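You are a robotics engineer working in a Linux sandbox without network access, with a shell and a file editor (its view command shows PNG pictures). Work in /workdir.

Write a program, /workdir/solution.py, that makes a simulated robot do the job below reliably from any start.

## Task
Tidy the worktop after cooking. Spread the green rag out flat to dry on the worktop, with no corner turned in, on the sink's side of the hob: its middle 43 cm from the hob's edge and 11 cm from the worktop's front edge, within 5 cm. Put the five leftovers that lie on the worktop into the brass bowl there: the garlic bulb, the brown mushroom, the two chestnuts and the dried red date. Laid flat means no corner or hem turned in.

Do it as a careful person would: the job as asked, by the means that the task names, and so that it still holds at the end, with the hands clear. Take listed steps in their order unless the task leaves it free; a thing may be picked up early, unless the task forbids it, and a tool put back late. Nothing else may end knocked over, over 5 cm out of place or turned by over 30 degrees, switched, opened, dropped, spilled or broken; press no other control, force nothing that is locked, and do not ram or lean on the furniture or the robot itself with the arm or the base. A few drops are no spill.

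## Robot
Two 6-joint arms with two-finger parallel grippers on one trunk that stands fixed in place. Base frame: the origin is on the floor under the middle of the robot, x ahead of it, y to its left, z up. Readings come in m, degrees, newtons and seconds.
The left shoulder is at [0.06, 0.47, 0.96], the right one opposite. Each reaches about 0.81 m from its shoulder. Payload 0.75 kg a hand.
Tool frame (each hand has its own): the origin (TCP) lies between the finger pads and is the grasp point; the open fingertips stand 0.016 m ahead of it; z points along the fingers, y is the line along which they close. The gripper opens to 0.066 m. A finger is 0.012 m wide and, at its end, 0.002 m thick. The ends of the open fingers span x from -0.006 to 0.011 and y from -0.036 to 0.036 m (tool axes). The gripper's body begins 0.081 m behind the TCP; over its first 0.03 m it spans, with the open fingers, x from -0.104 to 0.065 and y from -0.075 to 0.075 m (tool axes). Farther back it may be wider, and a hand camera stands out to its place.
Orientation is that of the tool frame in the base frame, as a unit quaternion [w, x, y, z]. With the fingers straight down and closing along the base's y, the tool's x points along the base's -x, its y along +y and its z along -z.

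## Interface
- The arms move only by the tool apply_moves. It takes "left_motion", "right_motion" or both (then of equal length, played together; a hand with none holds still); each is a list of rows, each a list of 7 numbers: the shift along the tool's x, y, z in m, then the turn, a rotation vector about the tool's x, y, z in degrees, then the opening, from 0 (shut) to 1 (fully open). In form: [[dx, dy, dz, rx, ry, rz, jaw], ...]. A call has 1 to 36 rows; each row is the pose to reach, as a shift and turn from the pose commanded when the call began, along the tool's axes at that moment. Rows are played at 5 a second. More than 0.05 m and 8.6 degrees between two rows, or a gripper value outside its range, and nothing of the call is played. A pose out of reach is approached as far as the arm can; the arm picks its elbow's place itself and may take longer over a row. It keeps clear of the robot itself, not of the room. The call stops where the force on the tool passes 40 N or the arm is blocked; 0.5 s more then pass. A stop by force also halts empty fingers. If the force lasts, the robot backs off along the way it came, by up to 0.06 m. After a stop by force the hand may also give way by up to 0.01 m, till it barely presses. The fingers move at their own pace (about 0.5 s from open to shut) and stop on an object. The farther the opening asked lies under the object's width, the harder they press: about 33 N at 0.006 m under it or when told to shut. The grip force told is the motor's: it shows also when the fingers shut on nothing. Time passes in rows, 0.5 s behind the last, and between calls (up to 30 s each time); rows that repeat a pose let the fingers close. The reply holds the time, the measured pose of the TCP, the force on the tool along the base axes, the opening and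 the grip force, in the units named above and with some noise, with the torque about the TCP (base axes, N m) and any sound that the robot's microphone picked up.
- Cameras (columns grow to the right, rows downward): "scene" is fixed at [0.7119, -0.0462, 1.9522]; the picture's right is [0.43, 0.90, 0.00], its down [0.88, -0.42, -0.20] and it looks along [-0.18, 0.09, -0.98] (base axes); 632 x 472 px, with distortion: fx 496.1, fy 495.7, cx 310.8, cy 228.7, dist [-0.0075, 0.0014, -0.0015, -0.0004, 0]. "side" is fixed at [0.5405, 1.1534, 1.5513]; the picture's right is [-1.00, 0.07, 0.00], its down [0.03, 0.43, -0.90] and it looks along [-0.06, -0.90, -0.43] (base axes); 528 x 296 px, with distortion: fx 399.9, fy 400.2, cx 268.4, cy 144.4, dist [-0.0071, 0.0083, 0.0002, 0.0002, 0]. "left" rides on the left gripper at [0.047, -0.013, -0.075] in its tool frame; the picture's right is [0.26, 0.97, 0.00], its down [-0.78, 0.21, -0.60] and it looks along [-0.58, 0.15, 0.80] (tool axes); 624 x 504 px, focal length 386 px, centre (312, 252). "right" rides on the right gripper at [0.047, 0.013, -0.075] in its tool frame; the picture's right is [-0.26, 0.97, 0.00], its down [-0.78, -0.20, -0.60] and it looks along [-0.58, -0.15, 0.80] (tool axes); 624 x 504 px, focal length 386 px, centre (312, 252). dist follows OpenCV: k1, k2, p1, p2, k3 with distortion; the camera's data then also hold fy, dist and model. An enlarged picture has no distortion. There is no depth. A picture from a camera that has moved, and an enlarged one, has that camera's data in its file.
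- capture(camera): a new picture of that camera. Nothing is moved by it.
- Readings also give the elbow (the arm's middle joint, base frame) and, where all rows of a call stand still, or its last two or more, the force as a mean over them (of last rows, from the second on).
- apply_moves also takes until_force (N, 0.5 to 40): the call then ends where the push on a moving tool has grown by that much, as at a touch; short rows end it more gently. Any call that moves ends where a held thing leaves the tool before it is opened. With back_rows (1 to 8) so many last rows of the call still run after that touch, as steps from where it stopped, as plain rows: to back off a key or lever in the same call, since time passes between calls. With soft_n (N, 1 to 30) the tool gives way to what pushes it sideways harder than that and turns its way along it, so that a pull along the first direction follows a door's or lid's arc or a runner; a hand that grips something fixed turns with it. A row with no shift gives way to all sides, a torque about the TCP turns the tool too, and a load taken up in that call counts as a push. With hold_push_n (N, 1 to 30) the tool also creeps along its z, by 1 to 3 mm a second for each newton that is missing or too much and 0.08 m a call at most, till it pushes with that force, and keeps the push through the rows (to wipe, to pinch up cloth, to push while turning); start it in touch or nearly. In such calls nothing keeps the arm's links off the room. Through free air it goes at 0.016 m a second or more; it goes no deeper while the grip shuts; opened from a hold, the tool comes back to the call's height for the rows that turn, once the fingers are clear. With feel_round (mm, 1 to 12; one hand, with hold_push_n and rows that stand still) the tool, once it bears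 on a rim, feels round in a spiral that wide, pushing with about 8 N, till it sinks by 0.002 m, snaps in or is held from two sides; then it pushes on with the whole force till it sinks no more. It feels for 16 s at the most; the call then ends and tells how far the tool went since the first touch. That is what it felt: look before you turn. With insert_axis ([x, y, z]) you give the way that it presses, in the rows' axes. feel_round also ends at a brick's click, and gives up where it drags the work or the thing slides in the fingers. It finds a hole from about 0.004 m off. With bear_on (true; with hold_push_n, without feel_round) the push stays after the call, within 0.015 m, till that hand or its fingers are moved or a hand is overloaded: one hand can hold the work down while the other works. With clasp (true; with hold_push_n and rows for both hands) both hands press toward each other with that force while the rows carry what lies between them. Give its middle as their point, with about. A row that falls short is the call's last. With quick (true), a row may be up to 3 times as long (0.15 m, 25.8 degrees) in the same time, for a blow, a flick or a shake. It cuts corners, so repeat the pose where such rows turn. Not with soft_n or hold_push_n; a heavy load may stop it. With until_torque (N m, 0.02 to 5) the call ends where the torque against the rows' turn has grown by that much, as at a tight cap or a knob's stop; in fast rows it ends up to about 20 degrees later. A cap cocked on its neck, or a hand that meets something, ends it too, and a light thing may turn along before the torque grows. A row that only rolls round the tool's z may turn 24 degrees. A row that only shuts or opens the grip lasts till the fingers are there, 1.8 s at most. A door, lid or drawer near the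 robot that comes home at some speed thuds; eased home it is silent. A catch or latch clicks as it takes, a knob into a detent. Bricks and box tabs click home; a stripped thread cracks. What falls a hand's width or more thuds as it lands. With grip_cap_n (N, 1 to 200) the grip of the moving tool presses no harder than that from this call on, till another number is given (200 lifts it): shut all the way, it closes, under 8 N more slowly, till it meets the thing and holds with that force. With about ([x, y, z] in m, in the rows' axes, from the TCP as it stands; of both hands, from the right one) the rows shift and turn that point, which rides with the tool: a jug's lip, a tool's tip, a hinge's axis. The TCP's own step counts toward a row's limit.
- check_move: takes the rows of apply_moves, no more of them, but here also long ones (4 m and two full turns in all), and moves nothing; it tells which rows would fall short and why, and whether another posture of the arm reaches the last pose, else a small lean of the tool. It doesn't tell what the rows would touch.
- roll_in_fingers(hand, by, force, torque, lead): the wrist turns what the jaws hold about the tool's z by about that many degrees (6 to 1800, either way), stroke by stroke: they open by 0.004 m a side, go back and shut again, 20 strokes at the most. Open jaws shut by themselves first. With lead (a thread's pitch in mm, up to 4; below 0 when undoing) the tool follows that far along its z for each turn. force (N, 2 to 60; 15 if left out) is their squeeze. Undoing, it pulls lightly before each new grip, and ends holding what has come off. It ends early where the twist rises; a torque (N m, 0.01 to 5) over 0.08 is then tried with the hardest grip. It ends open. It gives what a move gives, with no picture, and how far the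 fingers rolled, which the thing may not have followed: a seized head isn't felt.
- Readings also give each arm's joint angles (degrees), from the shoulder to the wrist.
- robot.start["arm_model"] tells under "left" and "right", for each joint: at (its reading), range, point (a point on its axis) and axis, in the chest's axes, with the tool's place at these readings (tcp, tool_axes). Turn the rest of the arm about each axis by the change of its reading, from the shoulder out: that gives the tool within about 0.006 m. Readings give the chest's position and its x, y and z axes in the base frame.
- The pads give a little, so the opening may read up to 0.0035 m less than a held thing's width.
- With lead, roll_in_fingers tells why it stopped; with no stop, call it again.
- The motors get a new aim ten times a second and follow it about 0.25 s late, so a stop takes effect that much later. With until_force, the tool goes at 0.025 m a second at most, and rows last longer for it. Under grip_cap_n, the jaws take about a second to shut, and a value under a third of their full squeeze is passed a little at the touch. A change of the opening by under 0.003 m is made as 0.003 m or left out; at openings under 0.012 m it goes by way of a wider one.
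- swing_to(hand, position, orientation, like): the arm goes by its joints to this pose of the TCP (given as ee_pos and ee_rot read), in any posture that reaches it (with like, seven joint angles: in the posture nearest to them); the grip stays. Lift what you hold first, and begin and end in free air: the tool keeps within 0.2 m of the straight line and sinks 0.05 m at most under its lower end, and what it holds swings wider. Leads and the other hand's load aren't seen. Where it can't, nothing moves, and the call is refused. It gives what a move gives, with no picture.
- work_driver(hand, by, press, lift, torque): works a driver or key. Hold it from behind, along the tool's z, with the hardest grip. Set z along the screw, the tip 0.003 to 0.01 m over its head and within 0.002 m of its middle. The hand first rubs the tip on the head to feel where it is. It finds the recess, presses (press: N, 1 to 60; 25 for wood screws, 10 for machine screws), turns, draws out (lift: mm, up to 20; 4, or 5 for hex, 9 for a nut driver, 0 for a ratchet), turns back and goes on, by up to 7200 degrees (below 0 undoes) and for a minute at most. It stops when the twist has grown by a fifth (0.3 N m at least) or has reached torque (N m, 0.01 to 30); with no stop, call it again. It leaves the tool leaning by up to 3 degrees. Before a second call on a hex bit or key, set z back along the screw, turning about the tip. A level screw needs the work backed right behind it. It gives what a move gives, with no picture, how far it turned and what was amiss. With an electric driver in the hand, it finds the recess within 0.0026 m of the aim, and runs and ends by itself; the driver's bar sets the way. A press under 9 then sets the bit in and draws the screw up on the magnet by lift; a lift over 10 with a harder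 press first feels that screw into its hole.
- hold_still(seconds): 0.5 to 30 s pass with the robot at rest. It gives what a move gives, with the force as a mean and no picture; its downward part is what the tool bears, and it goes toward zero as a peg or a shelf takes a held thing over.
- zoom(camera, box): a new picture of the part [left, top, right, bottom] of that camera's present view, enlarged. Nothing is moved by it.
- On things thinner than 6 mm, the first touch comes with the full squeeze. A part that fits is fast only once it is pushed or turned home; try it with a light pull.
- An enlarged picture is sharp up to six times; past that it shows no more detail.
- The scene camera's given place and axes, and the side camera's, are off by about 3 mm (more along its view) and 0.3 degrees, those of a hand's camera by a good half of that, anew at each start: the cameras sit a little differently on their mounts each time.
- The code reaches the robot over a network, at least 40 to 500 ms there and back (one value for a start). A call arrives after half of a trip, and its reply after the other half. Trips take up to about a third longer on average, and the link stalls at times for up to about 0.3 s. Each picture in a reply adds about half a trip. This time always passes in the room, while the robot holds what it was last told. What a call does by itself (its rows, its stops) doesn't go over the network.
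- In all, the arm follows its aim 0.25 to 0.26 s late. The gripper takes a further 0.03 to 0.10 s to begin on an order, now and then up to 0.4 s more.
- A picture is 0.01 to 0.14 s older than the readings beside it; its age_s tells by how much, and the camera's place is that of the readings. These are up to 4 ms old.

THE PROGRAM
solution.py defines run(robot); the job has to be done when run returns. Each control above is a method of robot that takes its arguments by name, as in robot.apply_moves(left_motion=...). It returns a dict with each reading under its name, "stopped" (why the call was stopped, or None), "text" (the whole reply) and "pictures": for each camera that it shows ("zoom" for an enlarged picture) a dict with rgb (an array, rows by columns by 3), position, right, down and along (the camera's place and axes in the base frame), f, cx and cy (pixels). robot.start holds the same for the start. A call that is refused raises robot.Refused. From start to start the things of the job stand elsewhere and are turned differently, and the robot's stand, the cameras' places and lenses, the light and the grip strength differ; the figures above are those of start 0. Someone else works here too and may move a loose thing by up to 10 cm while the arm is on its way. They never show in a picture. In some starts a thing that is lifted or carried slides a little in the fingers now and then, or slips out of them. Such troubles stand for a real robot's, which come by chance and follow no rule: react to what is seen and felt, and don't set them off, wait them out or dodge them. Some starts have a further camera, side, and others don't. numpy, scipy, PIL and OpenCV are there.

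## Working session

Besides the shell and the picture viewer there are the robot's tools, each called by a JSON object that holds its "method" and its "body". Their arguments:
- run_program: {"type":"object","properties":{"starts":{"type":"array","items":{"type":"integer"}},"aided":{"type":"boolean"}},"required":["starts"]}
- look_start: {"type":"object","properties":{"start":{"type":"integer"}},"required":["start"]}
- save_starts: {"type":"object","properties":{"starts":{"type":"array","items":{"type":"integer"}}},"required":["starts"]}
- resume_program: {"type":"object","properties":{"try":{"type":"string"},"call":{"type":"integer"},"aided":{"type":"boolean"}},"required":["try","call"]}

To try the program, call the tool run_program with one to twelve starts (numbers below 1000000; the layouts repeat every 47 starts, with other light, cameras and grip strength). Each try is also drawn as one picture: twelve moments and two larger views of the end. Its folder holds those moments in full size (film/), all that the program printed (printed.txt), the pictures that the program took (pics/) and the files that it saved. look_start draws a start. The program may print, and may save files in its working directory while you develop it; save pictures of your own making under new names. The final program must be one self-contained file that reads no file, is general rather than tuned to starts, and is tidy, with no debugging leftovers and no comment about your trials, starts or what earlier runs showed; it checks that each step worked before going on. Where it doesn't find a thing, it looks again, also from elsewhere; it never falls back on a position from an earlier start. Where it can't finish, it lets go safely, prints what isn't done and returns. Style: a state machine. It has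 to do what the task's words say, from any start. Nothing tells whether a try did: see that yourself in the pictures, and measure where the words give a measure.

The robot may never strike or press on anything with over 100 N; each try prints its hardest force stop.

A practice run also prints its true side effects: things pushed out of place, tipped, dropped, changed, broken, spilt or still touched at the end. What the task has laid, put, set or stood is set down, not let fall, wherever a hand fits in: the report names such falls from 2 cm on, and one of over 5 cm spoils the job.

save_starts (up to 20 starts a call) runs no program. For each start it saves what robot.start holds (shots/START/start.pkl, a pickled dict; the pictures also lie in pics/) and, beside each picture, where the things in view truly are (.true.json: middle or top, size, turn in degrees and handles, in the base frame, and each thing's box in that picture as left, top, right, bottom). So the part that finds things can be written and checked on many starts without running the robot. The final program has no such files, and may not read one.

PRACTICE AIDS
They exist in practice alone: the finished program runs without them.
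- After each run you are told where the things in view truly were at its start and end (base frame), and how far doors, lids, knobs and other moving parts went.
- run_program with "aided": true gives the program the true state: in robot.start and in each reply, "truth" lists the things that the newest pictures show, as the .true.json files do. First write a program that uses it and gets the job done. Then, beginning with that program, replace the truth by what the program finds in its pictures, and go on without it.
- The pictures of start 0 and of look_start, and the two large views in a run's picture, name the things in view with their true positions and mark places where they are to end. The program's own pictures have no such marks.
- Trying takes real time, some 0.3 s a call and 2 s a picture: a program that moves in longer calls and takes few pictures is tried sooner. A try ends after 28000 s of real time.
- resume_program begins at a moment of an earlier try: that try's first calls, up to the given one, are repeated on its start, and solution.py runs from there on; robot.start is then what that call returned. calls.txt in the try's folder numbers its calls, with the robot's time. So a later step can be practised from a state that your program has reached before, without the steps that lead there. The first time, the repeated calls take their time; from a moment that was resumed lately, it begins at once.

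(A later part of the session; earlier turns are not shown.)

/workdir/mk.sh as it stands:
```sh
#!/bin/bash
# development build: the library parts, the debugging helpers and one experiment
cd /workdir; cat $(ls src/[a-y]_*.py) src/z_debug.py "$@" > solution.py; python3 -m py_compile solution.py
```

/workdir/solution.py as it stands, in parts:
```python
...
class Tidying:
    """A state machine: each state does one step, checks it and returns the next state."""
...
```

{"method": "run_program", "body": {"starts": [612,615,618,621,624,627,630,633,636,639,642,645]}}

```text
start 612: the program ran to its end; ended at 1202 s after 436 calls; force stops 0; side effects: none; picture: runs/050_start612/film.png
truly, at the start (base frame, m): green rag middle [0.56, 0.299, 0.881], its own corners [[0.495, 0.359, 0.881], [0.528, 0.216, 0.881], [0.625, 0.24, 0.881], [0.591, 0.381, 0.881]], 100% lying open; worktop top [0.64, -0.1, 0.88], turned -90.0 degrees; dried jujube middle [0.485, -0.275, 0.888], turned -90.0 degrees; brass bowl middle [0.515, -0.114, 0.908], turned -90.0 degrees; garlic bulb middle [0.572, -0.224, 0.898], turned -169.0 degrees; shiitake mushroom middle [0.538, 0.001, 0.897], turned -56.0 degrees; chestnut middle [0.485, 0.075, 0.89], turned -90.0 degrees; chestnut middle [0.485, 0.13, 0.89], turned -90.0 degrees
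truly, at the end (base frame, m): green rag middle [0.584, 0.091, 0.881], its own corners [[0.533, 0.164, 0.881], [0.535, 0.018, 0.881], [0.634, 0.018, 0.881], [0.631, 0.165, 0.881]], 100% lying open; worktop top [0.64, -0.1, 0.88], turned -90.0 degrees; dried jujube middle [0.485, -0.275, 0.888], turned -90.0 degrees; brass bowl middle [0.515, -0.114, 0.908], turned -90.0 degrees; garlic bulb middle [0.572, -0.224, 0.898], turned -169.0 degrees; shiitake mushroom middle [0.497, 0.006, 0.897], turned -58.0 degrees; chestnut middle [0.485, 0.075, 0.89], turned -90.0 degrees; chestnut middle [0.485, 0.13, 0.89], turned -90.0 degrees
truly, parts that move: top kitchen drawer slides from 0 (shut) to 400 (open) mm: 0 at the start, 0 to 0 on the way, 0 at the end; tap lever turns from 0 (shut) to 55 (open) degrees: 0 at the start, 0 to 0 on the way, 0 at the end; left pan cupboard door turns from 0 (shut) to 100 (open) degrees: 0 at the start, 0 to 0 on the way, 0 at the end
The date isn't where it was.
The date isn't between the fingers.
The chestnut isn't where it was.
The chestnut isn't between the fingers.
The chestnut isn't between the fingers.
The date isn't where it was.
The date isn't between the fingers.
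The chestnut isn't between the fingers.
The chestnut isn't between the fingers.
The date isn't where it was.
The date isn't between the fingers.
The chestnut isn't between the fingers.
The chestnut isn't between the fingers.
The date isn't where it was.
The date isn't between the fingers.
The chestnut isn't where it was.
The chestnut isn't between the fingers.
The date isn't between the fingers.
The date isn't between the fingers.
The chestnut isn't between the fingers.
The chestnut isn't between the fingers.
The date isn't where it was.
The date isn't between the fingers.
The chestnut isn't between the fingers.
The chestnut isn't between the fingers.
The date isn't where it was.
The date isn't between the fingers.
The chestnut isn't between the fingers.
The chestnut isn't where it was.
The chestnut isn't between the fingers.
The chestnut isn't between the fingers.
The date isn't where it was.
The date isn't between the fingers.
The chestnut isn't between the fingers.
Not done: a date still lies on the worktop; a mushroom still lies on the worktop; a chestnut still lies on the worktop; a chestnut still lies on the worktop; a garlic still lies on the worktop.

start 615: the program ran to its end; ended at 221 s after 135 calls; force stops 0; side effects: none; picture: runs/050_start615/film.png
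truly, at the start (base frame, m): green rag middle [0.56, 0.249, 0.881], its own corners [[0.495, 0.309, 0.881], [0.528, 0.166, 0.881], [0.625, 0.189, 0.881], [0.591, 0.331, 0.881]], 100% lying open; worktop top [0.64, -0.15, 0.88], turned -90.0 degrees; dried jujube middle [0.485, -0.325, 0.888], turned -90.0 degrees; brass bowl middle [0.515, -0.164, 0.908], turned -90.0 degrees; garlic bulb middle [0.589, -0.318, 0.898], turned -10.0 degrees; shiitake mushroom middle [0.558, 0.026, 0.897], turned -84.0 degrees; chestnut middle [0.485, 0.025, 0.89], turned -90.0 degrees; chestnut middle [0.485, 0.08, 0.89], turned -90.0 degrees
truly, at the end (base frame, m): green rag middle [0.583, 0.038, 0.881], its own corners [[0.533, 0.111, 0.881], [0.533, -0.037, 0.881], [0.632, -0.035, 0.881], [0.631, 0.111, 0.881]], 100% lying open; worktop top [0.64, -0.15, 0.88], turned -90.0 degrees; brass bowl middle [0.515, -0.164, 0.908], turned -90.0 degrees; garlic bulb middle [0.5, -0.183, 0.917], turned 1.0 degrees; shiitake mushroom middle [0.529, -0.148, 0.915], turned -102.0 degrees; chestnut middle [0.494, -0.157, 0.899], turned -107.0 degrees; chestnut middle [0.527, -0.18, 0.894], turned -102.0 degrees
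truly, parts that move: top kitchen drawer slides from 0 (shut) to 400 (open) mm: 0 at the start, 0 to 0 on the way, 0 at the end; tap lever turns from 0 (shut) to 55 (open) degrees: 0 at the start, 0 to 0 on the way, 0 at the end
The rag is laid out and the leftovers are in the bowl.

start 618: the program ran to its end; ended at 235 s after 135 calls; force stops 0; side effects: garlic bulb was let fall 3 cm into its place; picture: runs/050_start618/film.png
truly, at the start (base frame, m): green rag middle [0.56, 0.299, 0.881], its own corners [[0.495, 0.359, 0.881], [0.528, 0.216, 0.881], [0.625, 0.239, 0.881], [0.591, 0.381, 0.881]], 100% lying open; worktop top [0.64, -0.1, 0.88], turned -90.0 degrees; dried jujube middle [0.485, -0.275, 0.888], turned -90.0 degrees; brass bowl middle [0.515, -0.114, 0.908], turned -90.0 degrees; garlic bulb middle [0.578, -0.307, 0.898], turned 159.0 degrees; shiitake mushroom middle [0.545, 0.031, 0.897], turned -88.0 degrees; chestnut middle [0.485, 0.075, 0.89], turned -90.0 degrees; chestnut middle [0.485, 0.13, 0.89], turned -90.0 degrees
truly, at the end (base frame, m): green rag middle [0.584, 0.092, 0.881], its own corners [[0.533, 0.164, 0.881], [0.536, 0.017, 0.881], [0.634, 0.019, 0.881], [0.631, 0.166, 0.881]], 100% lying open; worktop top [0.64, -0.1, 0.88], turned -90.0 degrees; dried jujube middle [0.513, -0.11, 0.892], turned -34.0 degrees; brass bowl middle [0.515, -0.114, 0.908], turned -90.0 degrees; garlic bulb middle [0.51, -0.14, 0.911], turned -163.0 degrees; shiitake mushroom middle [0.515, -0.092, 0.915], turned -11.0 degrees; chestnut middle [0.491, -0.114, 0.9], turned -79.0 degrees; chestnut middle [0.536, -0.118, 0.895], turned -146.0 degrees
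truly, parts that move: top kitchen drawer slides from 0 (shut) to 400 (open) mm: 0 at the start, 0 to 0 on the way, 0 at the end; tap lever turns from 0 (shut) to 55 (open) degrees: 0 at the start, 0 to 0 on the way, 0 at the end; front ring knob turns from 0 (shut) to 150 (open) degrees: 0 at the start, 0 to 0 on the way, 0 at the end
The rag is laid out and the leftovers are in the bowl.

start 621: the program ran to its end; ended at 253 s after 135 calls; force stops 0; side effects: none; picture: runs/050_start621/film.png
truly, at the start (base frame, m): green rag middle [0.56, 0.249, 0.881], its own corners [[0.495, 0.309, 0.881], [0.528, 0.166, 0.881], [0.625, 0.19, 0.881], [0.591, 0.331, 0.881]], 100% lying open; worktop top [0.64, -0.15, 0.88], turned -90.0 degrees; dried jujube middle [0.485, -0.325, 0.888], turned -90.0 degrees; brass bowl middle [0.515, -0.164, 0.908], turned -90.0 degrees; garlic bulb middle [0.58, -0.299, 0.898], turned 156.0 degrees; shiitake mushroom middle [0.521, -0.058, 0.897], turned -80.0 degrees; chestnut middle [0.485, 0.025, 0.89], turned -90.0 degrees; chestnut middle [0.485, 0.08, 0.89], turned -90.0 degrees
truly, at the end (base frame, m): green rag middle [0.584, 0.04, 0.881], its own corners [[0.535, 0.114, 0.881], [0.534, -0.034, 0.881], [0.633, -0.033, 0.881], [0.633, 0.113, 0.881]], 100% lying open; worktop top [0.64, -0.15, 0.88], turned -90.0 degrees; dried jujube middle [0.513, -0.162, 0.892], turned -57.0 degrees; brass bowl middle [0.515, -0.164, 0.908], turned -90.0 degrees; garlic bulb middle [0.486, -0.175, 0.922], turned 160.0 degrees; shiitake mushroom middle [0.525, -0.146, 0.915], turned -124.0 degrees; chestnut middle [0.503, -0.188, 0.897], turned -18.0 degrees; chestnut middle [0.532, -0.177, 0.895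], turned -164.0 degrees
truly, parts that move: top kitchen drawer slides from 0 (shut) to 400 (open) mm: 0 at the start, 0 to 0 on the way, 0 at the end; tap lever turns from 0 (shut) to 55 (open) degrees: 0 at the start, 0 to 0 on the way, 0 at the end
The rag is laid out and the leftovers are in the bowl.

start 624: the program ran to its end; ended at 233 s after 136 calls; force stops 0; side effects: none; picture: runs/050_start624/film.png
truly, at the start (base frame, m): green rag middle [0.61, 0.249, 0.881], its own corners [[0.545, 0.309, 0.881], [0.578, 0.166, 0.881], [0.675, 0.189, 0.881], [0.641, 0.331, 0.881]], 100% lying open; worktop top [0.69, -0.15, 0.88], turned -90.0 degrees; dried jujube middle [0.535, -0.325, 0.888], turned -90.0 degrees; brass bowl middle [0.565, -0.164, 0.908], turned -90.0 degrees; garlic bulb middle [0.593, -0.28, 0.898], turned 96.0 degrees; shiitake mushroom middle [0.609, 0.029, 0.897], turned -45.0 degrees; chestnut middle [0.535, 0.025, 0.89], turned -90.0 degrees; chestnut middle [0.535, 0.08, 0.89], turned -90.0 degrees
truly, at the end (base frame, m): green rag middle [0.635, 0.044, 0.881], its own corners [[0.584, 0.118, 0.881], [0.586, -0.03, 0.881], [0.685, -0.028, 0.881], [0.682, 0.118, 0.881]], 100% lying open; worktop top [0.69, -0.15, 0.88], turned -90.0 degrees; dried jujube middle [0.568, -0.156, 0.892], turned -65.0 degrees; brass bowl middle [0.565, -0.164, 0.908], turned -90.0 degrees; garlic bulb middle [0.547, -0.174, 0.911], turned 102.0 degrees; shiitake mushroom middle [0.586, -0.149, 0.92], turned 32.0 degrees; chestnut middle [0.579, -0.178, 0.895], turned -92.0 degrees; chestnut middle [0.562, -0.139, 0.898], turned -17.0 degrees
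truly, parts that move: top kitchen drawer slides from 0 (shut) to 400 (open) mm: 0 at the start, 0 to 0 on the way, 0 at the end; tap lever turns from 0 (shut) to 55 (open) degrees: 0 at the start, 0 to 0 on the way, 0 at the end
The rag is laid out and the leftovers are in the bowl.

start 627: the program ran to its end; ended at 245 s after 137 calls; force stops 0; side effects: none; picture: runs/050_start627/film.png
truly, at the start (base frame, m): green rag middle [0.56, 0.349, 0.881], its own corners [[0.495, 0.409, 0.881], [0.528, 0.266, 0.881], [0.625, 0.289, 0.881], [0.591, 0.431, 0.881]], 100% lying open; worktop top [0.64, -0.05, 0.88], turned -90.0 degrees; dried jujube middle [0.485, -0.225, 0.888], turned -90.0 degrees; brass bowl middle [0.515, -0.064, 0.908], turned -90.0 degrees; garlic bulb middle [0.638, -0.162, 0.898], turned 126.0 degrees; shiitake mushroom middle [0.564, 0.122, 0.897], turned 0.0 degrees; chestnut middle [0.485, 0.125, 0.89], turned -90.0 degrees; chestnut middle [0.485, 0.18, 0.89], turned -90.0 degrees
truly, at the end (base frame, m): green rag middle [0.585, 0.138, 0.881], its own corners [[0.535, 0.211, 0.881], [0.536, 0.064, 0.881], [0.635, 0.066, 0.881], [0.633, 0.212, 0.881]], 100% lying open; worktop top [0.64, -0.05, 0.88], turned -90.0 degrees; dried jujube middle [0.522, -0.049, 0.892], turned -42.0 degrees; brass bowl middle [0.515, -0.064, 0.908], turned -90.0 degrees; garlic bulb middle [0.517, -0.041, 0.917], turned 147.0 degrees; shiitake mushroom middle [0.532, -0.082, 0.923], turned -19.0 degrees; chestnut middle [0.494, -0.081, 0.895], turned -50.0 degrees; chestnut middle [0.529, -0.077, 0.894], turned -89.0 degrees
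truly, parts that move: top kitchen drawer slides from 0 (shut) to 400 (open) mm: 0 at the start, 0 to 0 on the way, 0 at the end; tap lever turns from 0 (shut) to 55 (open) degrees: 0 at the start, 0 to 0 on the way, 0 at the end
The rag is laid out and the leftovers are in the bowl.

start 630: the program ran to its end; ended at 224 s after 140 calls; force stops 0; side effects: none; picture: runs/050_start630/film.png
truly, at the start (base frame, m): green rag middle [0.56, 0.299, 0.881], its own corners [[0.495, 0.359, 0.881], [0.528, 0.216, 0.881], [0.625, 0.239, 0.881], [0.591, 0.381, 0.881]], 100% lying open; worktop top [0.64, -0.1, 0.88], turned -90.0 degrees; dried jujube middle [0.485, -0.275, 0.888], turned -90.0 degrees; brass bowl middle [0.515, -0.114, 0.908], turned -90.0 degrees; garlic bulb middle [0.592, -0.256, 0.898], turned -142.0 degrees; shiitake mushroom middle [0.58, 0.059, 0.897], turned 140.0 degrees; chestnut middle [0.485, 0.075, 0.89], turned -90.0 degrees; chestnut middle [0.485, 0.13, 0.89], turned -90.0 degrees
truly, at the end (base frame, m): green rag middle [0.586, 0.083, 0.881], its own corners [[0.534, 0.155, 0.881], [0.538, 0.007, 0.881], [0.637, 0.013, 0.881], [0.631, 0.158, 0.881]], 100% lying open; worktop top [0.64, -0.1, 0.88], turned -90.0 degrees; dried jujube middle [0.496, -0.106, 0.892], turned -20.0 degrees; brass bowl middle [0.515, -0.113, 0.908], turned -90.0 degrees; garlic bulb middle [0.494, -0.127, 0.922], turned -81.0 degrees; shiitake mushroom middle [0.538, -0.114, 0.917], turned -177.0 degrees; chestnut middle [0.529, -0.11, 0.894], turned -109.0 degrees; chestnut middle [0.516, -0.088, 0.9], turned -83.0 degrees
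truly, parts that move: top kitchen drawer slides from 0 (shut) to 400 (open) mm: 0 at the start, 0 to 0 on the way, 0 at the end; tap lever turns from 0 (shut) to 55 (open) degrees: 0 at the start, 0 to 0 on the way, 0 at the end
The rag is laid out and the leftovers are in the bowl.

start 633: the program ran to its end; ended at 248 s after 137 calls; force stops 0; side effects: none; picture: runs/050_start633/film.png
truly, at the start (base frame, m): green rag middle [0.56, 0.249, 0.881], its own corners [[0.495, 0.309, 0.881], [0.528, 0.166, 0.881], [0.625, 0.19, 0.881], [0.591, 0.331, 0.881]], 100% lying open; worktop top [0.64, -0.15, 0.88], turned -90.0 degrees; dried jujube middle [0.485, -0.325, 0.888], turned -90.0 degrees; brass bowl middle [0.515, -0.164, 0.908], turned -90.0 degrees; garlic bulb middle [0.563, -0.319, 0.898], turned -68.0 degrees; shiitake mushroom middle [0.601, -0.011, 0.897], turned -75.0 degrees; chestnut middle [0.485, 0.025, 0.89], turned -90.0 degrees; chestnut middle [0.485, 0.08, 0.89], turned -90.0 degrees
truly, at the end (base frame, m): green rag middle [0.586, 0.047, 0.881], its own corners [[0.533, 0.117, 0.881], [0.539, -0.029, 0.881], [0.638, -0.023, 0.881], [0.631, 0.122, 0.881]], 100% lying open; worktop top [0.64, -0.15, 0.88], turned -90.0 degrees; brass bowl middle [0.515, -0.164, 0.908], turned -90.0 degrees; garlic bulb middle [0.494, -0.182, 0.923], turned -122.0 degrees; shiitake mushroom middle [0.516, -0.142, 0.916], turned -26.0 degrees; chestnut middle [0.503, -0.176, 0.898], turned 3.0 degrees; chestnut middle [0.537, -0.168, 0.896], turned -134.0 degrees
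truly, parts that move: top kitchen drawer slides from 0 (shut) to 400 (open) mm: 0 at the start, 0 to 0 on the way, 0 at the end; tap lever turns from 0 (shut) to 55 (open) degrees: 0 at the start, 0 to 0 on the way, 0 at the end
The rag is laid out and the leftovers are in the bowl.

start 636: the program ran to its end; ended at 328 s after 162 calls; force stops 0; side effects: garlic bulb was let fall 2 cm into its place; picture: runs/050_start636/film.png
truly, at the start (base frame, m): green rag middle [0.61, 0.299, 0.881], its own corners [[0.545, 0.359, 0.881], [0.578, 0.216, 0.881], [0.675, 0.24, 0.881], [0.641, 0.381, 0.881]], 100% lying open; worktop top [0.69, -0.1, 0.88], turned -90.0 degrees; dried jujube middle [0.535, -0.275, 0.888], turned -90.0 degrees; brass bowl middle [0.565, -0.114, 0.908], turned -90.0 degrees; garlic bulb middle [0.677, -0.192, 0.898], turned 72.0 degrees; shiitake mushroom middle [0.611, 0.052, 0.897], turned 157.0 degrees; chestnut middle [0.535, 0.075, 0.89], turned -90.0 degrees; chestnut middle [0.535, 0.13, 0.89], turned -90.0 degrees
truly, at the end (base frame, m): green rag middle [0.635, 0.094, 0.881], its own corners [[0.585, 0.168, 0.881], [0.585, 0.02, 0.881], [0.684, 0.021, 0.881], [0.683, 0.167, 0.881]], 100% lying open; worktop top [0.69, -0.1, 0.88], turned -90.0 degrees; dried jujube middle [0.545, -0.109, 0.892], turned -45.0 degrees; brass bowl middle [0.565, -0.114, 0.908], turned -90.0 degrees; garlic bulb middle [0.543, -0.12, 0.917], turned 10.0 degrees; shiitake mushroom middle [0.587, -0.114, 0.915], turned -150.0 degrees; chestnut middle [0.565, -0.127, 0.894], turned -102.0 degrees; chestnut middle [0.573, -0.094, 0.894], turned 6.0 degrees
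truly, parts that move: top kitchen drawer slides from 0 (shut) to 400 (open) mm: 0 at the start, 0 to 0 on the way, 0 at the end; tap lever turns from 0 (shut) to 55 (open) degrees: 0 at the start, 0 to 0 on the way, 0 at the end
The mushroom isn't where it was.
The rag is laid out and the leftovers are in the bowl.

start 639: the program ran to its end; ended at 234 s after 152 calls; force stops 0; side effects: none; picture: runs/050_start639/film.png
truly, at the start (base frame, m): green rag middle [0.56, 0.299, 0.881], its own corners [[0.495, 0.359, 0.881], [0.528, 0.216, 0.881], [0.625, 0.239, 0.881], [0.591, 0.381, 0.881]], 100% lying open; worktop top [0.64, -0.1, 0.88], turned -90.0 degrees; dried jujube middle [0.485, -0.275, 0.888], turned -90.0 degrees; brass bowl middle [0.515, -0.114, 0.908], turned -90.0 degrees; garlic bulb middle [0.576, -0.257, 0.898], turned -14.0 degrees; shiitake mushroom middle [0.523, 0.011, 0.897], turned -163.0 degrees; chestnut middle [0.485, 0.075, 0.89], turned -90.0 degrees; chestnut middle [0.485, 0.13, 0.89], turned -90.0 degrees
truly, at the end (base frame, m): green rag middle [0.583, 0.091, 0.881], its own corners [[0.53, 0.162, 0.881], [0.536, 0.015, 0.881], [0.635, 0.021, 0.881], [0.628, 0.165, 0.881]], 100% lying open; worktop top [0.64, -0.1, 0.88], turned -90.0 degrees; dried jujube middle [0.497, -0.103, 0.892], turned -37.0 degrees; brass bowl middle [0.515, -0.114, 0.908], turned -90.0 degrees; garlic bulb middle [0.495, -0.124, 0.918], turned 65.0 degrees; shiitake mushroom middle [0.524, -0.095, 0.917], turned -126.0 degrees; chestnut middle [0.533, -0.115, 0.894], turned -161.0 degrees; chestnut middle [0.514, -0.134, 0.896], turned 171.0 degrees
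truly, parts that move: top kitchen drawer slides from 0 (shut) to 400 (open) mm: 0 at the start, 0 to 0 on the way, 0 at the end; tap lever turns from 0 (shut) to 55 (open) degrees: 0 at the start, 0 to 0 on the way, 0 at the end
The fingers don't get down round the chestnut.
The rag is laid out and the leftovers are in the bowl.

start 642: the program ran to its end; ended at 259 s after 157 calls; force stops 0; side effects: garlic bulb was let fall 3 cm into its place; chestnut was let fall 2 cm into its place; chestnut was let fall 2 cm into its place; picture: runs/050_start642/film.png
truly, at the start (base frame, m): green rag middle [0.56, 0.299, 0.881], its own corners [[0.495, 0.359, 0.881], [0.528, 0.216, 0.881], [0.625, 0.239, 0.881], [0.591, 0.381, 0.881]], 100% lying open; worktop top [0.64, -0.1, 0.88], turned -90.0 degrees; dried jujube middle [0.485, -0.275, 0.888], turned -90.0 degrees; brass bowl middle [0.515, -0.114, 0.908], turned -90.0 degrees; garlic bulb middle [0.573, -0.227, 0.898], turned 155.0 degrees; shiitake mushroom middle [0.598, 0.003, 0.897], turned 15.0 degrees; chestnut middle [0.485, 0.075, 0.89], turned -90.0 degrees; chestnut middle [0.485, 0.13, 0.89], turned -90.0 degrees
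truly, at the end (base frame, m): green rag middle [0.587, 0.086, 0.881], its own corners [[0.534, 0.157, 0.881], [0.54, 0.01, 0.881], [0.638, 0.016, 0.881], [0.632, 0.161, 0.881]], 100% lying open; worktop top [0.64, -0.1, 0.88], turned -90.0 degrees; dried jujube middle [0.497, -0.108, 0.892], turned -165.0 degrees; brass bowl middle [0.515, -0.114, 0.908], turned -90.0 degrees; garlic bulb middle [0.494, -0.131, 0.912], turned 151.0 degrees; shiitake mushroom middle [0.511, -0.091, 0.918], turned -8.0 degrees; chestnut middle [0.524, -0.124, 0.894], turned -61.0 degrees; chestnut middle [0.534, -0.102, 0.897], turned -99.0 degrees
truly, parts that move: top kitchen drawer slides from 0 (shut) to 400 (open) mm: 0 at the start, 0 to 0 on the way, 0 at the end; middle kitchen drawer slides from 0 (shut) to 400 (open) mm: 0 at the start, 0 to 0 on the way, 0 at the end; tap lever turns from 0 (shut) to 55 (open) degrees: 0 at the start, 0 to 0 on the way, 0 at the end
The date isn't between the fingers.
The rag is laid out and the leftovers are in the bowl.

start 645: the program ran to its end; ended at 264 s after 153 calls; force stops 0; side effects: none; picture: runs/050_start645/film.png
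truly, at the start (base frame, m): green rag middle [0.61, 0.249, 0.881], its own corners [[0.545, 0.309, 0.881], [0.578, 0.166, 0.881], [0.675, 0.189, 0.881], [0.641, 0.331, 0.881]], 100% lying open; worktop top [0.69, -0.15, 0.88], turned -90.0 degrees; dried jujube middle [0.535, -0.325, 0.888], turned -90.0 degrees; brass bowl middle [0.565, -0.164, 0.908], turned -90.0 degrees; garlic bulb middle [0.544, -0.257, 0.898], turned -90.0 degrees; shiitake mushroom middle [0.633, -0.007, 0.897], turned -3.0 degrees; chestnut middle [0.535, 0.025, 0.89], turned -90.0 degrees; chestnut middle [0.535, 0.08, 0.89], turned -90.0 degrees
truly, at the end (base frame, m): green rag middle [0.635, 0.045, 0.881], its own corners [[0.583, 0.116, 0.881], [0.588, -0.031, 0.881], [0.688, -0.026, 0.881], [0.681, 0.12, 0.881]], 100% lying open; worktop top [0.69, -0.15, 0.88], turned -90.0 degrees; dried jujube middle [0.564, -0.158, 0.892], turned -69.0 degrees; brass bowl middle [0.565, -0.164, 0.908], turned -90.0 degrees; garlic bulb middle [0.54, -0.165, 0.925], turned -153.0 degrees; shiitake mushroom middle [0.585, -0.164, 0.913], turned -6.0 degrees; chestnut middle [0.552, -0.144, 0.9], turned -149.0 degrees; chestnut middle [0.563, -0.181, 0.895], turned -81.0 degrees
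truly, parts that move: top kitchen drawer slides from 0 (shut) to 400 (open) mm: 0 at the start, 0 to 0 on the way, 0 at the end; tap lever turns from 0 (shut) to 55 (open) degrees: 0 at the start, 0 to 0 on the way, 0 at the end
Stopped in carry: stopped in row 11 (right hand): the held thing left the tool; the commanded pose is now the measured one
The rag is laid out and the leftovers are in the bowl.
```

View /workdir/runs/050_start612/film.png

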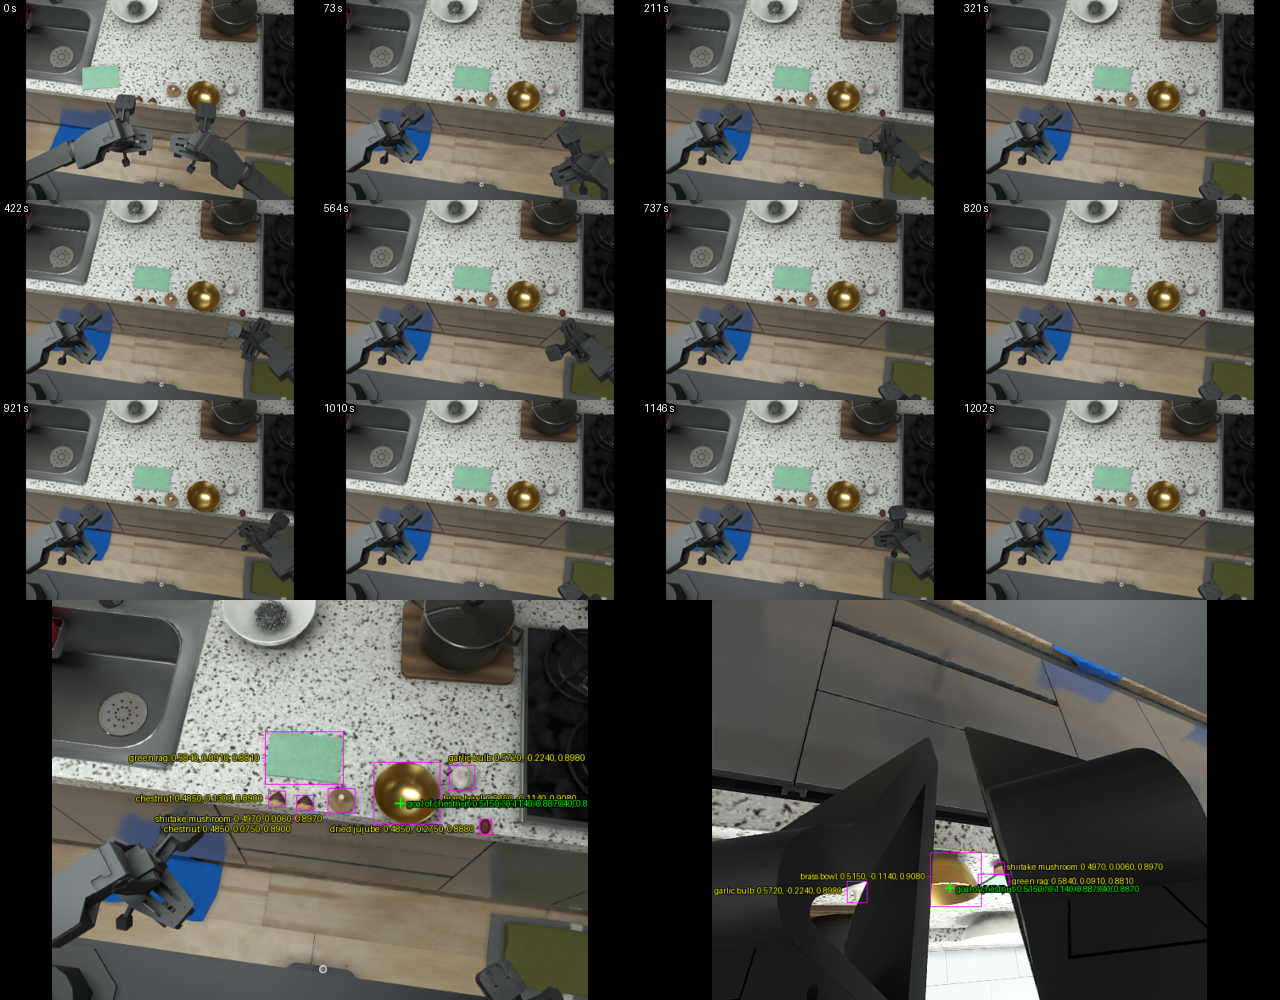

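```bash
cd /workdir && ls runs/050_start612 runs/050_start612/pics | head -70 | tr '\n' ' '; head -60 runs/050_start612/calls.txt | cut -c1-160
```

```text
runs/050_start612: calls.txt film film.png pics printed.txt solution.py  runs/050_start612/pics: 000_left.json 000_left.png 000_right.json 000_right.png 000_scene.json 000_scene.png 000_side.json 000_side.png 004_scene.json 004_scene.png 005_scene.json 005_scene.png 006_zoom.json 006_zoom.png 007_zoom.json 007_zoom.png 008_zoom.json 008_zoom.png 009_left.json 009_left.png 010_right.json 010_right.png 013_left.json 013_left.png 014_scene.json 014_scene.png 020_scene.json 020_scene.png 022_left.json 022_left.png 023_scene.json 023_scene.png 031_scene.json 031_scene.png 032_zoom.json 032_zoom.png 033_zoom.json 033_zoom.png 034_zoom.json 034_zoom.png 035_right.json 035_right.png 038_left.json 038_left.png 039_scene.json 039_scene.png 048_scene.json 048_scene.png 049_zoom.json 049_zoom.png 050_zoom.json 050_zoom.png 051_zoom.json 051_zoom.png 054_right.json 054_right.png 058_scene.json 058_scene.png 059_zoom.json 059_zoom.png 060_zoom.json 1 2.8 s apply_moves
2 5.5 s apply_moves
3 5.9 s capture
4 6.9 s capture
5 7.5 s zoom
6 8.0 s zoom
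7 8.6 s zoom
8 9.6 s capture
9 10.4 s capture
10 20.6 s apply_moves
11 21.0 s capture
12 21.8 s capture
13 24.7 s apply_moves
14 26.6 s apply_moves
15 28.0 s apply_moves
16 30.7 s apply_moves
17 31.1 s capture
18 33.6 s apply_moves
19 34.0 s capture
20 34.7 s capture
21 36.5 s apply_moves
22 38.2 s apply_moves
23 39.9 s apply_moves
24 42.4 s apply_moves
25 46.1 s apply_moves
26 46.5 s capture
27 47.0 s zoom
28 47.6 s zoom
29 48.2 s zoom
30 49.2 s capture
31 53.6 s apply_moves
32 54.0 s capture
33 54.8 s capture
34 57.8 s apply_moves
35 60.0 s apply_moves
36 66.6 s apply_moves
37 69.3 s apply_moves
38 73.2 s apply_moves
39 73.6 s capture
40 74.3 s zoom
41 75.0 s zoom
42 75.6 s zoom
43 79.8 s apply_moves
44 80.1 s capture
45 82.6 s apply_moves
46 85.7 s apply_moves
47 86.1 s capture
48 86.6 s zoom
49 87.2 s zoom
50 87.7 s zoom
51 92.0 s apply_moves
52 92.4 s capture
53 93.1 s capture
54 95.9 s apply_moves
55 97.6 s apply_moves
56 101.5 s apply_moves
57 103.1 s apply_moves
58 105.6 s apply_moves
59 108.9 s apply_moves
60 109.3 s capture
```

```bash
cd /workdir && cp solution.py final_v2.py && cat > exp/short.py <<'E'
Tidying.MOST_STATES = 26
E
./mk.sh exp/short.py; cat show.sh
```

```text
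#!/bin/bash
grep -v '^   locate\|^move\|^  \[\|^STATE\|^still\|^look\|^rag corner\|^bowl off' runs/$1/debug.txt | cut -c1-${2:-230} | head -${3:-70}
```

{"method": "run_program", "body": {"starts": [612]}}

```text
start 612: the program ran to its end; ended at 185 s after 89 calls; force stops 0; side effects: none; picture: runs/051_start612/film.png
truly, at the start (base frame, m): green rag middle [0.56, 0.299, 0.881], its own corners [[0.495, 0.359, 0.881], [0.528, 0.216, 0.881], [0.625, 0.24, 0.881], [0.591, 0.381, 0.881]], 100% lying open; worktop top [0.64, -0.1, 0.88], turned -90.0 degrees; dried jujube middle [0.485, -0.275, 0.888], turned -90.0 degrees; brass bowl middle [0.515, -0.114, 0.908], turned -90.0 degrees; garlic bulb middle [0.572, -0.224, 0.898], turned -169.0 degrees; shiitake mushroom middle [0.538, 0.001, 0.897], turned -56.0 degrees; chestnut middle [0.485, 0.075, 0.89], turned -90.0 degrees; chestnut middle [0.485, 0.13, 0.89], turned -90.0 degrees
truly, at the end (base frame, m): green rag middle [0.584, 0.087, 0.881], its own corners [[0.526, 0.154, 0.881], [0.543, 0.007, 0.881], [0.641, 0.019, 0.881], [0.623, 0.165, 0.881]], 100% lying open; worktop top [0.64, -0.1, 0.88], turned -90.0 degrees; dried jujube middle [0.517, -0.117, 0.892], turned -126.0 degrees; brass bowl middle [0.515, -0.114, 0.908], turned -90.0 degrees; garlic bulb middle [0.572, -0.224, 0.898], turned -169.0 degrees; shiitake mushroom middle [0.498, 0.007, 0.897], turned -57.0 degrees; chestnut middle [0.51, 0.074, 0.89], turned -90.0 degrees; chestnut middle [0.485, 0.13, 0.89], turned -90.0 degrees
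truly, parts that move: top kitchen drawer slides from 0 (shut) to 400 (open) mm: 0 at the start, 0 to 0 on the way, 0 at the end; tap lever turns from 0 (shut) to 55 (open) degrees: 0 at the start, 0 to 0 on the way, 0 at the end
The date isn't between the fingers.
Not done: a mushroom still lies on the worktop; a chestnut still lies on the worktop; a chestnut still lies on the worktop; a garlic still lies on the worktop.
```

```bash
cd /workdir && grep -v '^  \[\|^rag corner\|^bowl off' runs/051_start612/debug.txt | cut -c1-260 | head -120
```

```text
STATE begin
move left 10 t 2.8 miss mm [-0.3  0.9 -0.6] ways [-1 -1  1  0 -1 -1] travel [-10.7 -25.5  38.7  -0.  -14.  -40.8] excess [ 0.09  0.26 -0.38  0.2   0.27  0.25] J3 101.0 minJ5 93.0 F [9.1, -10.2, 6.6] jaw 0.066 0.0
move right 9 t 5.5 miss mm [-0.1 -1.4 -1.2] ways [-1 -1  1 -1 -1 -1] travel [-11.1 -31.7  47.9  -0.4 -17.2 -40.9] excess [ 0.08  0.33 -0.56  0.19  0.41 -0.12] J3 101.0 minJ5 93.0 F [8.1, 12.4, 7.8] jaw 0.066 0.1
STATE find_worktop
STATE survey
SURVEY 0 rag (array([0.087, 0.641]), array([0.102, 0.15 ], dtype=float32)) bowl [ 0.52  -0.116] [('date', 0.489, -0.278), ('mushroom', 0.543, -0.0), ('chestnut', 0.488, 0.13), ('chestnut', 0.488, 0.074), ('garlic', 0.581, -0.226)] in: []
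   locate 50 316 284 6.8
   locate 8 250 245 0.4
look left [0.2487 0.247  1.081 ] surprise mm [-1.5 -3.8  1.8] deg [ 0.3 -2.3 -3.2]
   locate 50 254 56 23.3
   locate 8 115 99 21.1
   locate 6 162 157 1.7
look right [ 0.2523 -0.2479  1.0818] surprise mm [2.4 4.9 3.6] deg [ 2.9 -3.9  1. ]
STATE decide
STATE pick
PLAN mushroom left worktop at [ 0.543 -0.     0.898] yaw -44 tilt 36 width 0.053 open 0.066 cost 2.9 15.0 release [0.503 0.005 0.899] tilt 36.0
move left 15 t 20.6 miss mm [ 1.7 -0.5  5.8] ways [-1  1 -1  1 -1 -1] travel [ -5.5  54.  -47.6   1.  -40.4 -23. ] excess [ 0.1   0.04  0.87 -0.17 -0.38  0.18] J3 53.0 minJ5 52.0 F [-10.2, 8.9, 0.4] jaw 0.066 0.1
   locate 14 184 181 5.3
   locate 8 171 171 0.2
look left [0.5324 0.0151 0.9663] surprise mm [ 1.7  1.7 -4.5] deg [ 0.1 -0.1 -0. ]
still there mushroom 44 hidden 0 absent 0
move left 8 t 24.7 miss mm [-1.5 -0.6  1.1] ways [ 1  1 -1 -1 -1  1] travel [ 0.5  6.1 -0.8 -0.3 -4.8  0.6] excess [-0.1   0.3   0.18 -0.14 -0.16 -0.09] J3 51.0 minJ5 48.0 F [-18.9, 19.4, 0.3] jaw 0.066 0.1
move left 5 t 26.6 miss mm [-0.4 -1.3  3.2] ways [ 1  1 -1 -1 -1 -1] travel [ 0.1  1.7 -1.  -0.7 -1.1  0.3] excess [-0.23  0.54  0.13  0.43  0.01 -0.37] J3 50.0 minJ5 47.0 F [-19.3, 19.1, 1.5] jaw 0.066 0.1
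move left 2 t 27.9 miss mm [ 0.6 -0.3  2.7] ways [-1  1 -1  1  1 -1] travel [-0.2  0.1 -0.   0.5 -0.  -0.5] excess [0.01 0.21 0.14 0.02 0.17 0.1 ] J3 50.0 minJ5 47.0 F [0.5, -1.8, 3.5] jaw 0.066 0.1
settle miss [ 0.5 -0.3  2.7] 2
grip left 0.0 t 30.7 jaw 0.0465 6.2
STATE carry
move left 6 t 33.6 miss mm [-1.1  0.4 -2.1] ways [ 1 -1  1 -1 -1  1] travel [ 2.5 -8.9 14.5 -0.3 -5.1  0.5] excess [-0.07  0.03 -0.41  0.18  0.24 -0.37] J3 65.0 minJ5 42.0 F [19.6, -20.3, -1.5] jaw 0.0465 5.1
STATE place
   locate 40 22 14 48.1
look left FAILED
move left 2 t 36.5 miss mm [-1.1  0.3  2.9] ways [-1 -1  1  1 -1 -1] travel [-0.  -0.4  0.8  0.1 -0.6 -0.4] excess [-0.08  0.19 -0.67  0.12  0.15  0.02] J3 65.0 minJ5 41.0 F [9.8, -11.8, -3.8] jaw 0.046 8.2
move left 4 t 38.2 miss mm [ 0.5 -0.8  3.4] ways [-1  1  1  1 -1 -1] travel [-0.1  0.8 -0.   0.4 -0.9 -0.2] excess [ 0.03  0.11 -0.33 -0.13 -0.19  0.24] J3 65.0 minJ5 40.0 F [-6.2, 5.1, 3.6] jaw 0.0457 7.5
settle miss [ 0.5 -0.8  3.4] 1
grip left 0.0595 t 39.7 jaw 0.0597 0.1
STATE withdraw
move left 8 t 42.2 miss mm [-0.4  0.9 -0.1] ways [-1 -1 -1 -1  1  1] travel [-0.1 -5.6 -3.1  0.   8.7  0.1] excess [ 0.14  0.33 -0.46 -0.15  0.26  0.07] J3 62.0 minJ5 41.0 F [-1.5, 2.0, -7.9] jaw 0.0597 0.0
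move left 14 t 45.9 miss mm [ 0.4  1.7 -1. ] ways [ 1 -1  1  1  1  1] travel [  2.3 -47.5  37.7  -1.1  46.3  19.5] excess [ 0.15  0.04 -0.21  0.06 -0.07  0.04] J3 99.0 minJ5 51.0 F [10.3, -9.3, 4.8] jaw 0.0597 0.1
STATE survey
SURVEY 1 rag (array([0.087, 0.641]), array([0.102, 0.15 ], dtype=float32)) bowl [ 0.52  -0.116] [('date', 0.489, -0.278), ('mushroom', 0.503, 0.005), ('chestnut', 0.488, 0.13), ('chestnut', 0.488, 0.074), ('garlic', 0.581, -0.226)] in: []
STATE decide
STATE slide_rag
PLAN slide left [0.565 0.271 0.902] [0.582 0.061 0.902] tilt 36.0
move left 13 t 52.6 miss mm [-0.9  0.4 -1.7] ways [-1  1 -1  1 -1 -1] travel [-27.2  25.9  -2.4   2.2 -59.6 -21.1] excess [ 0.1  -0.02 -0.25 -0.43  0.04  0.22] J3 97.0 minJ5 36.0 F [-13.9, 5.0, -0.2] jaw 0.051 0.0
   locate 14 171 169 1.1
   locate 8 172 166 0.0
look left [0.5444 0.2794 0.9674] surprise mm [-1.   0.2  0.1] deg [-0.  -0.1 -0.2]
still there rag 28 hidden 0 absent 0
move left 8 t 56.9 miss mm [0.9 0.3 0.8] ways [-1  1 -1  1 -1 -1] travel [-0.   7.4 -0.1  0.3 -7.6 -1. ] excess [ 0.07 -0.04  0.03 -0.7  -0.09  0.65] J3 97.0 minJ5 28.0 F [-14.7, 5.2, 0.4] jaw 0.051 0.1
move left 7 t 59.7 miss mm [ 3.4 -2.7 12.9] ways [ 1  1  1  1 -1 -1] travel [ 0.2  1.9  0.8  0.6 -4.6 -1. ] excess [-0.07  1.08  0.11 -1.13  0.66  1.73] J3 97.0 minJ5 24.0 F [1.9, -1.2, 13.3] jaw 0.0512 0.1
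press miss [ 3.3 -2.5 -1.9]
move left 28 t 66.2 miss mm [ 3.  -0.5 13.3] ways [ 1  1 -1  1  1  1] travel [ 17.1  23.  -41.6  -5.6  19.3   8.5] excess [ 0.03  0.89  0.44  0.4  -0.08 -0.3 ] J3 56.0 minJ5 24.0 F [-19.6, 16.5, 3.3] jaw 0.0485 0.2
slide miss [ 2.9 -0.5 -1.6]
STATE withdraw
move left 9 t 68.9 miss mm [-1.  -0.4  1.2] ways [ 1 -1 -1  1  1 -1] travel [ 0.1 -5.5 -3.4  0.5  8.8 -0.4] excess [-0.06  0.36 -0.39 -0.19  0.25  0.01] J3 52.0 minJ5 44.0 F [-1.4, 1.3, -8.5] jaw 0.0483 0.1
move left 15 t 72.9 miss mm [-0.2  1.7 -2.1] ways [ 1 -1  1  1  1  1] travel [  9.9 -53.   47.4   1.7  43.1  15. ] excess [-0.    0.19 -0.58  0.2   0.26 -0.2 ] J3 100.0 minJ5 52.0 F [8.0, -8.1, 3.4] jaw 0.0483 0.0
STATE survey
SURVEY 2 rag (array([0.111, 0.427]), array([0.103, 0.15 ], dtype=float32)) bowl [ 0.52  -0.116] [('date', 0.489, -0.278), ('mushroom', 0.503, 0.005), ('chestnut', 0.488, 0.13), ('chestnut', 0.488, 0.074), ('garlic', 0.581, -0.226)] in: []
STATE decide
  options date [None, ('r', True, 1.1, 3.0)]
  options chestnut [('l', True, 1.1, 60.9), ('r', True, 28.6, 31.3), ('l', False, 1.6, 15.5), ('r', False, 28.6, 34.5)]
  options chestnut [('l', True, 1.3, 61.1), ('r', True, 4.1, 6.7)]
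STATE pick
PLAN date right bowl at [ 0.493 -0.278  0.896] yaw 0 tilt 0 width 0.021 open 0.045 cost 1.1 3.0 release [ 0.521 -0.115  0.908] tilt 16.0
move right 12 t 83.2 miss mm [-0.3  0.2  2.9] ways [-1  1 -1  1  1  1] travel [-27.   39.1 -29.2   4.5  -7.5   2. ] excess [ 0.08  0.33  0.01 -0.26 -0.07 -0.01] J3 72.0 minJ5 83.0 F [-20.3, -6.9, -6.3] jaw 0.045 0.0
   locate 14 153 152 4.3
   locate 8 145 145 0.2
look right [ 0.4975 -0.2772  0.9681] surprise mm [ 4.   0.9 -1.7] deg [-0.  -0.2 -0. ]
still there date 60 hidden 0 absent 0
move right 8 t 87.3 miss mm [-0.6 -0.6 -1.5] ways [ 1  1  1 -1 -1  1] travel [  0.1   1.9   8.8  -0.1 -10.4   0.1] excess [ 0.05  0.35 -0.56 -0.09  0.54 -0.11] J3 80.0 minJ5 75.0 F [1.4, 0.6, 6.3] jaw 0.045 0.0
move right 4 t 89.0 miss mm [ 0.3 -0.2  4.6] ways [ 1  1  1 -1 -1  1] travel [-0.   0.5  0.7  0.1 -1.5 -0.1] excess [ 0.08  0.85 -0.46 -0.24  0.3   0.03] J3 81.0 minJ5 73.0 F [-1.0, -1.5, 10.7] jaw 0.0452 0.6
move right 3 t 90.4 miss mm [ 0.3 -0.1  4.6] ways [ 1  1  1 -1 -1  1] travel [ 0.1  0.  -0.1 -0.1  0.1  0.2] excess [ 0.06  0.49 -0.4  -0.08 -0.26 -0.1 ] J3 81.0 minJ5 73.0 F [-14.7, -7.3, 5.6] jaw 0.0452 1.0
settle miss [ 0.3 -0.1  4.7] 2
grip right 0.0 t 96.3 jaw 0.0 18.4
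STATE recover
grip right 0.012 t 97.8 jaw 0.012 0.3
STATE withdraw
move right 8 t 100.3 miss mm [-0.2 -0.6  1.3] ways [ 1 -1 -1 -1  1  1] travel [-0.1 -3.8 -8.   0.1 11.3 -0. ] excess [ 0.    0.55 -0.52 -0.04  0.52 -0.16] J3 73.0 minJ5 74.0 F [-0.9, -1.3, -9.8] jaw 0.012 0.0
move right 12 t 103.7 miss mm [ 0.3 -1.2 -2.3] ways [ 1 -1  1 -1  1  1] travel [ 24.4 -37.1  27.6  -0.3  10.8  -5.4] excess [ 0.01  0.18 -0.53  0.29  0.43 -0.4 ] J3 101.0 minJ5 84.0 F [10.1, 9.5, 5.3] jaw 0.012 0.1
STATE survey
SURVEY 3 rag (array([0.111, 0.427]), array([0.103, 0.15 ], dtype=float32)) bowl [ 0.52  -0.116] [('date', 0.564, -0.289), ('mushroom', 0.503, 0.005), ('chestnut', 0.488, 0.13), ('chestnut', 0.488, 0.074), ('garlic', 0.581, -0.226)] in: []
STATE decide
  options date [None, ('r', True, 2.2, 4.7)]
  options chestnut [('l', True, 1.1, 60.9), ('r', True, 28.5, 31.1), ('l', False, 1.6, 15.4), ('r', False, 28.5, 34.1)]
  options chestnut [('l', True, 1.3, 60.6), ('r', True, 4.0, 6.5)]
STATE pick
PLAN date right bowl at [ 0.564 -0.285  0.896] yaw 80 tilt 0 width 0.032 open 0.057 cost 2.2 4.7 release [ 0.521 -0.115  0.914] tilt 16.0
move right 14 t 114.5 miss mm [-0.4 -1.   4.1] ways [-1  1 -1  1  1 -1] travel [-28.1  53.5 -55.5   0.5   1.2 -78. ] excess [ 0.18  0.87 -0.81 -0.24  0.57  0.02] J3 45.0 minJ5 88.0 F [-29.3, -9.0, -8.0] jaw 0.0573 0.1
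   locate 14 200 190 3.4
   locate 8 202 191 0.2
look right [ 0.5646 -0.2892  0.9712] surprise mm [-0.3 -3.4  0.6] deg [-0.2  0.2 -0.1]
still there date 60 hidden 27 absent 0
move right 8 t 118.7 miss mm [-0.   0.3 -1.7] ways [ 1  1  1 -1 -1  1] travel [  0.5   1.2  10.1  -0.  -10.8   0.5] excess [ 0.01  0.17 -0.03 -0.11  0.1   0.05] J3 55.0 minJ5 85.0 F [7.4, 1.9, 6.7] jaw 0.0573 0.1
move right 4 t 120.4 miss mm [0.4 0.1 5.3] ways [ 1  1  1 -1 -1  1] travel [ 0.  -0.3  1.9 -0.1 -2.2  0. ] excess [ 0.01  0.69 -0.13 -0.11  0.13  0.02] J3 57.0 minJ5 83.0 F [19.8, 6.8, 16.7] jaw 0.0578 0.9
move right 3 t 121.9 miss mm [2.4 1.1 5.7] ways [ 1  1 -1 -1 -1  1] travel [ 0.1  0.4 -0.8 -0.2  0.2  0.1] excess [-0.09  0.24  0.7   0.06 -0.08 -0.12] J3 56.0 minJ5 83.0 F [-26.2, -10.9, -1.6] jaw 0.0575 0.6
move right 3 t 123.4 miss mm [2.2 1.  5.6] ways [ 1  1  1  1 -1 -1] travel [-0.1 -0.1  0.2  0.1 -0.2 -0.1] excess [-0.03  0.35  0.46  0.01  0.01 -0.03] J3 56.0 minJ5 83.0 F [24.4, 6.7, 16.2] jaw 0.057 0.0
settle miss [2.1 1.  5.8] 3
grip right 0.0 t 129.8 jaw 0.0295 7.4
STATE carry
move right 16 t 134.8 miss mm [-0.5  0.5  5.1] ways [ 1 -1 -1 -1  1  1] travel [ 17.1  -4.   -0.3  -0.2 -11.9  59.6] excess [-0.09  0.52  0.1   0.08 -0.18 -0.24] J3 57.0 minJ5 69.0 F [-2.0, -2.2, -8.9] jaw 0.029 5.7
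STATE place
   locate 14 52 50 4.7
   locate 8 50 49 0.4
look right [ 0.5179 -0.1115  0.945 ] surprise mm [-3.4  2.7 -2. ] deg [-0.2 -0.2 -0. ]
still there bowl 52 hidden 20 absent 0
move right 5 t 138.2 miss mm [-0.   1.8  4.4] ways [-1  1  1 -1 -1 -1] travel [-0.2  0.8  2.3 -0.1 -3.2 -0.2] excess [-0.17  0.36  0.12  0.22  0.09 -0.26] J3 59.0 minJ5 69.0 F [4.5, 3.2, 6.4] jaw 0.029 5.9
move right 4 t 140.0 miss mm [-0.1 -2.  -1.2] ways [-1  1  1 -1 -1 -1] travel [-0.3  0.6  1.5 -0.  -1.3 -0.4] excess [ 0.01  0.42 -0.24  0.25  0.14 -0.08] J3 60.0 minJ5 67.0 F [5.4, 3.8, 6.4] jaw 0.029 6.2
settle miss [-0.1 -2.  -1.2] 1
grip right 0.042499999999999996 t 141.7 jaw 0.043 0.0
STATE withdraw
move right 7 t 144.0 miss mm [ 1.  -0.2  4. ] ways [-1 -1 -1 -1  1 -1] travel [-0.1 -2.6 -7.4  0.1  9.5 -0. ] excess [ 0.13  0.22  0.31  0.1  -0.11 -0.02] J3 53.0 minJ5 69.0 F [-4.0, -1.2, -8.7] jaw 0.043 0.1
move right 13 t 147.5 miss mm [-0.6 -0.8 -1.9] ways [ 1 -1  1  1  1  1] travel [ 10.9 -49.2  47.2  -0.5  18.   18.6] excess [-0.06  0.27 -0.61  0.09  0.44 -0.14] J3 100.0 minJ5 76.0 F [10.1, 8.3, 3.1] jaw 0.043 0.0
STATE survey
SURVEY 4 rag (array([0.111, 0.427]), array([0.103, 0.15 ], dtype=float32)) bowl [ 0.52  -0.116] [('mushroom', 0.503, 0.005), ('chestnut', 0.488, 0.13), ('chestnut', 0.488, 0.074), ('garlic', 0.581, -0.226)] in: []
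STATE decide
  options chestnut [('l', True, 1.1, 60.5), ('r', True, 29.0, 31.9), ('l', False, 1.6, 17.4), ('r', False, 29.1, 35.5)]
  options chestnut [('l', True, 1.3, 61.0), ('r', True, 4.3, 7.2), ('l', False, 1.6, 13.6), ('r', False, 4.3, 10.9)]
STATE pick
PLAN chestnut right bowl at [0.483 0.073 0.897] yaw 22 tilt 50 width 0.033 open 0.051 cost 4.3 7.2 release [ 0.541 -0.115  0.921] tilt 32.0
move right 15 t 162.2 miss mm [-0.2  0.2  6.2] ways [ 1  1 -1 -1 -1  1] travel [ 13.5  53.7 -41.4 -42.4 -47.1  42.8] excess [-0.    0.68 -0.32  0.13  0.42 -0.15] J3 59.0 minJ5 48.0 F [-11.1, -23.9, -2.0] jaw 0.051 0.1
```

```bash
cd /workdir && python3 -c "
import cv2,numpy as np
n=['010_right','035_right','054_right']
import glob
fs=sorted(glob.glob('runs/050_start612/pics/*_right.png'))[1:9]
print(fs)
ims=[cv2.resize(cv2.imread(f),None,fx=.62,fy=.62,interpolation=cv2.INTER_AREA) for f in fs]
cv2.imwrite('v/r612.png',np.vstack([np.hstack(ims[:4]),np.hstack(ims[4:8])]))
"
```

```text
['runs/050_start612/pics/010_right.png', 'runs/050_start612/pics/035_right.png', 'runs/050_start612/pics/054_right.png', 'runs/050_start612/pics/064_right.png', 'runs/050_start612/pics/080_right.png', 'runs/050_start612/pics/090_right.png', 'runs/050_start612/pics/105_right.png', 'runs/050_start612/pics/119_right.png']
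```

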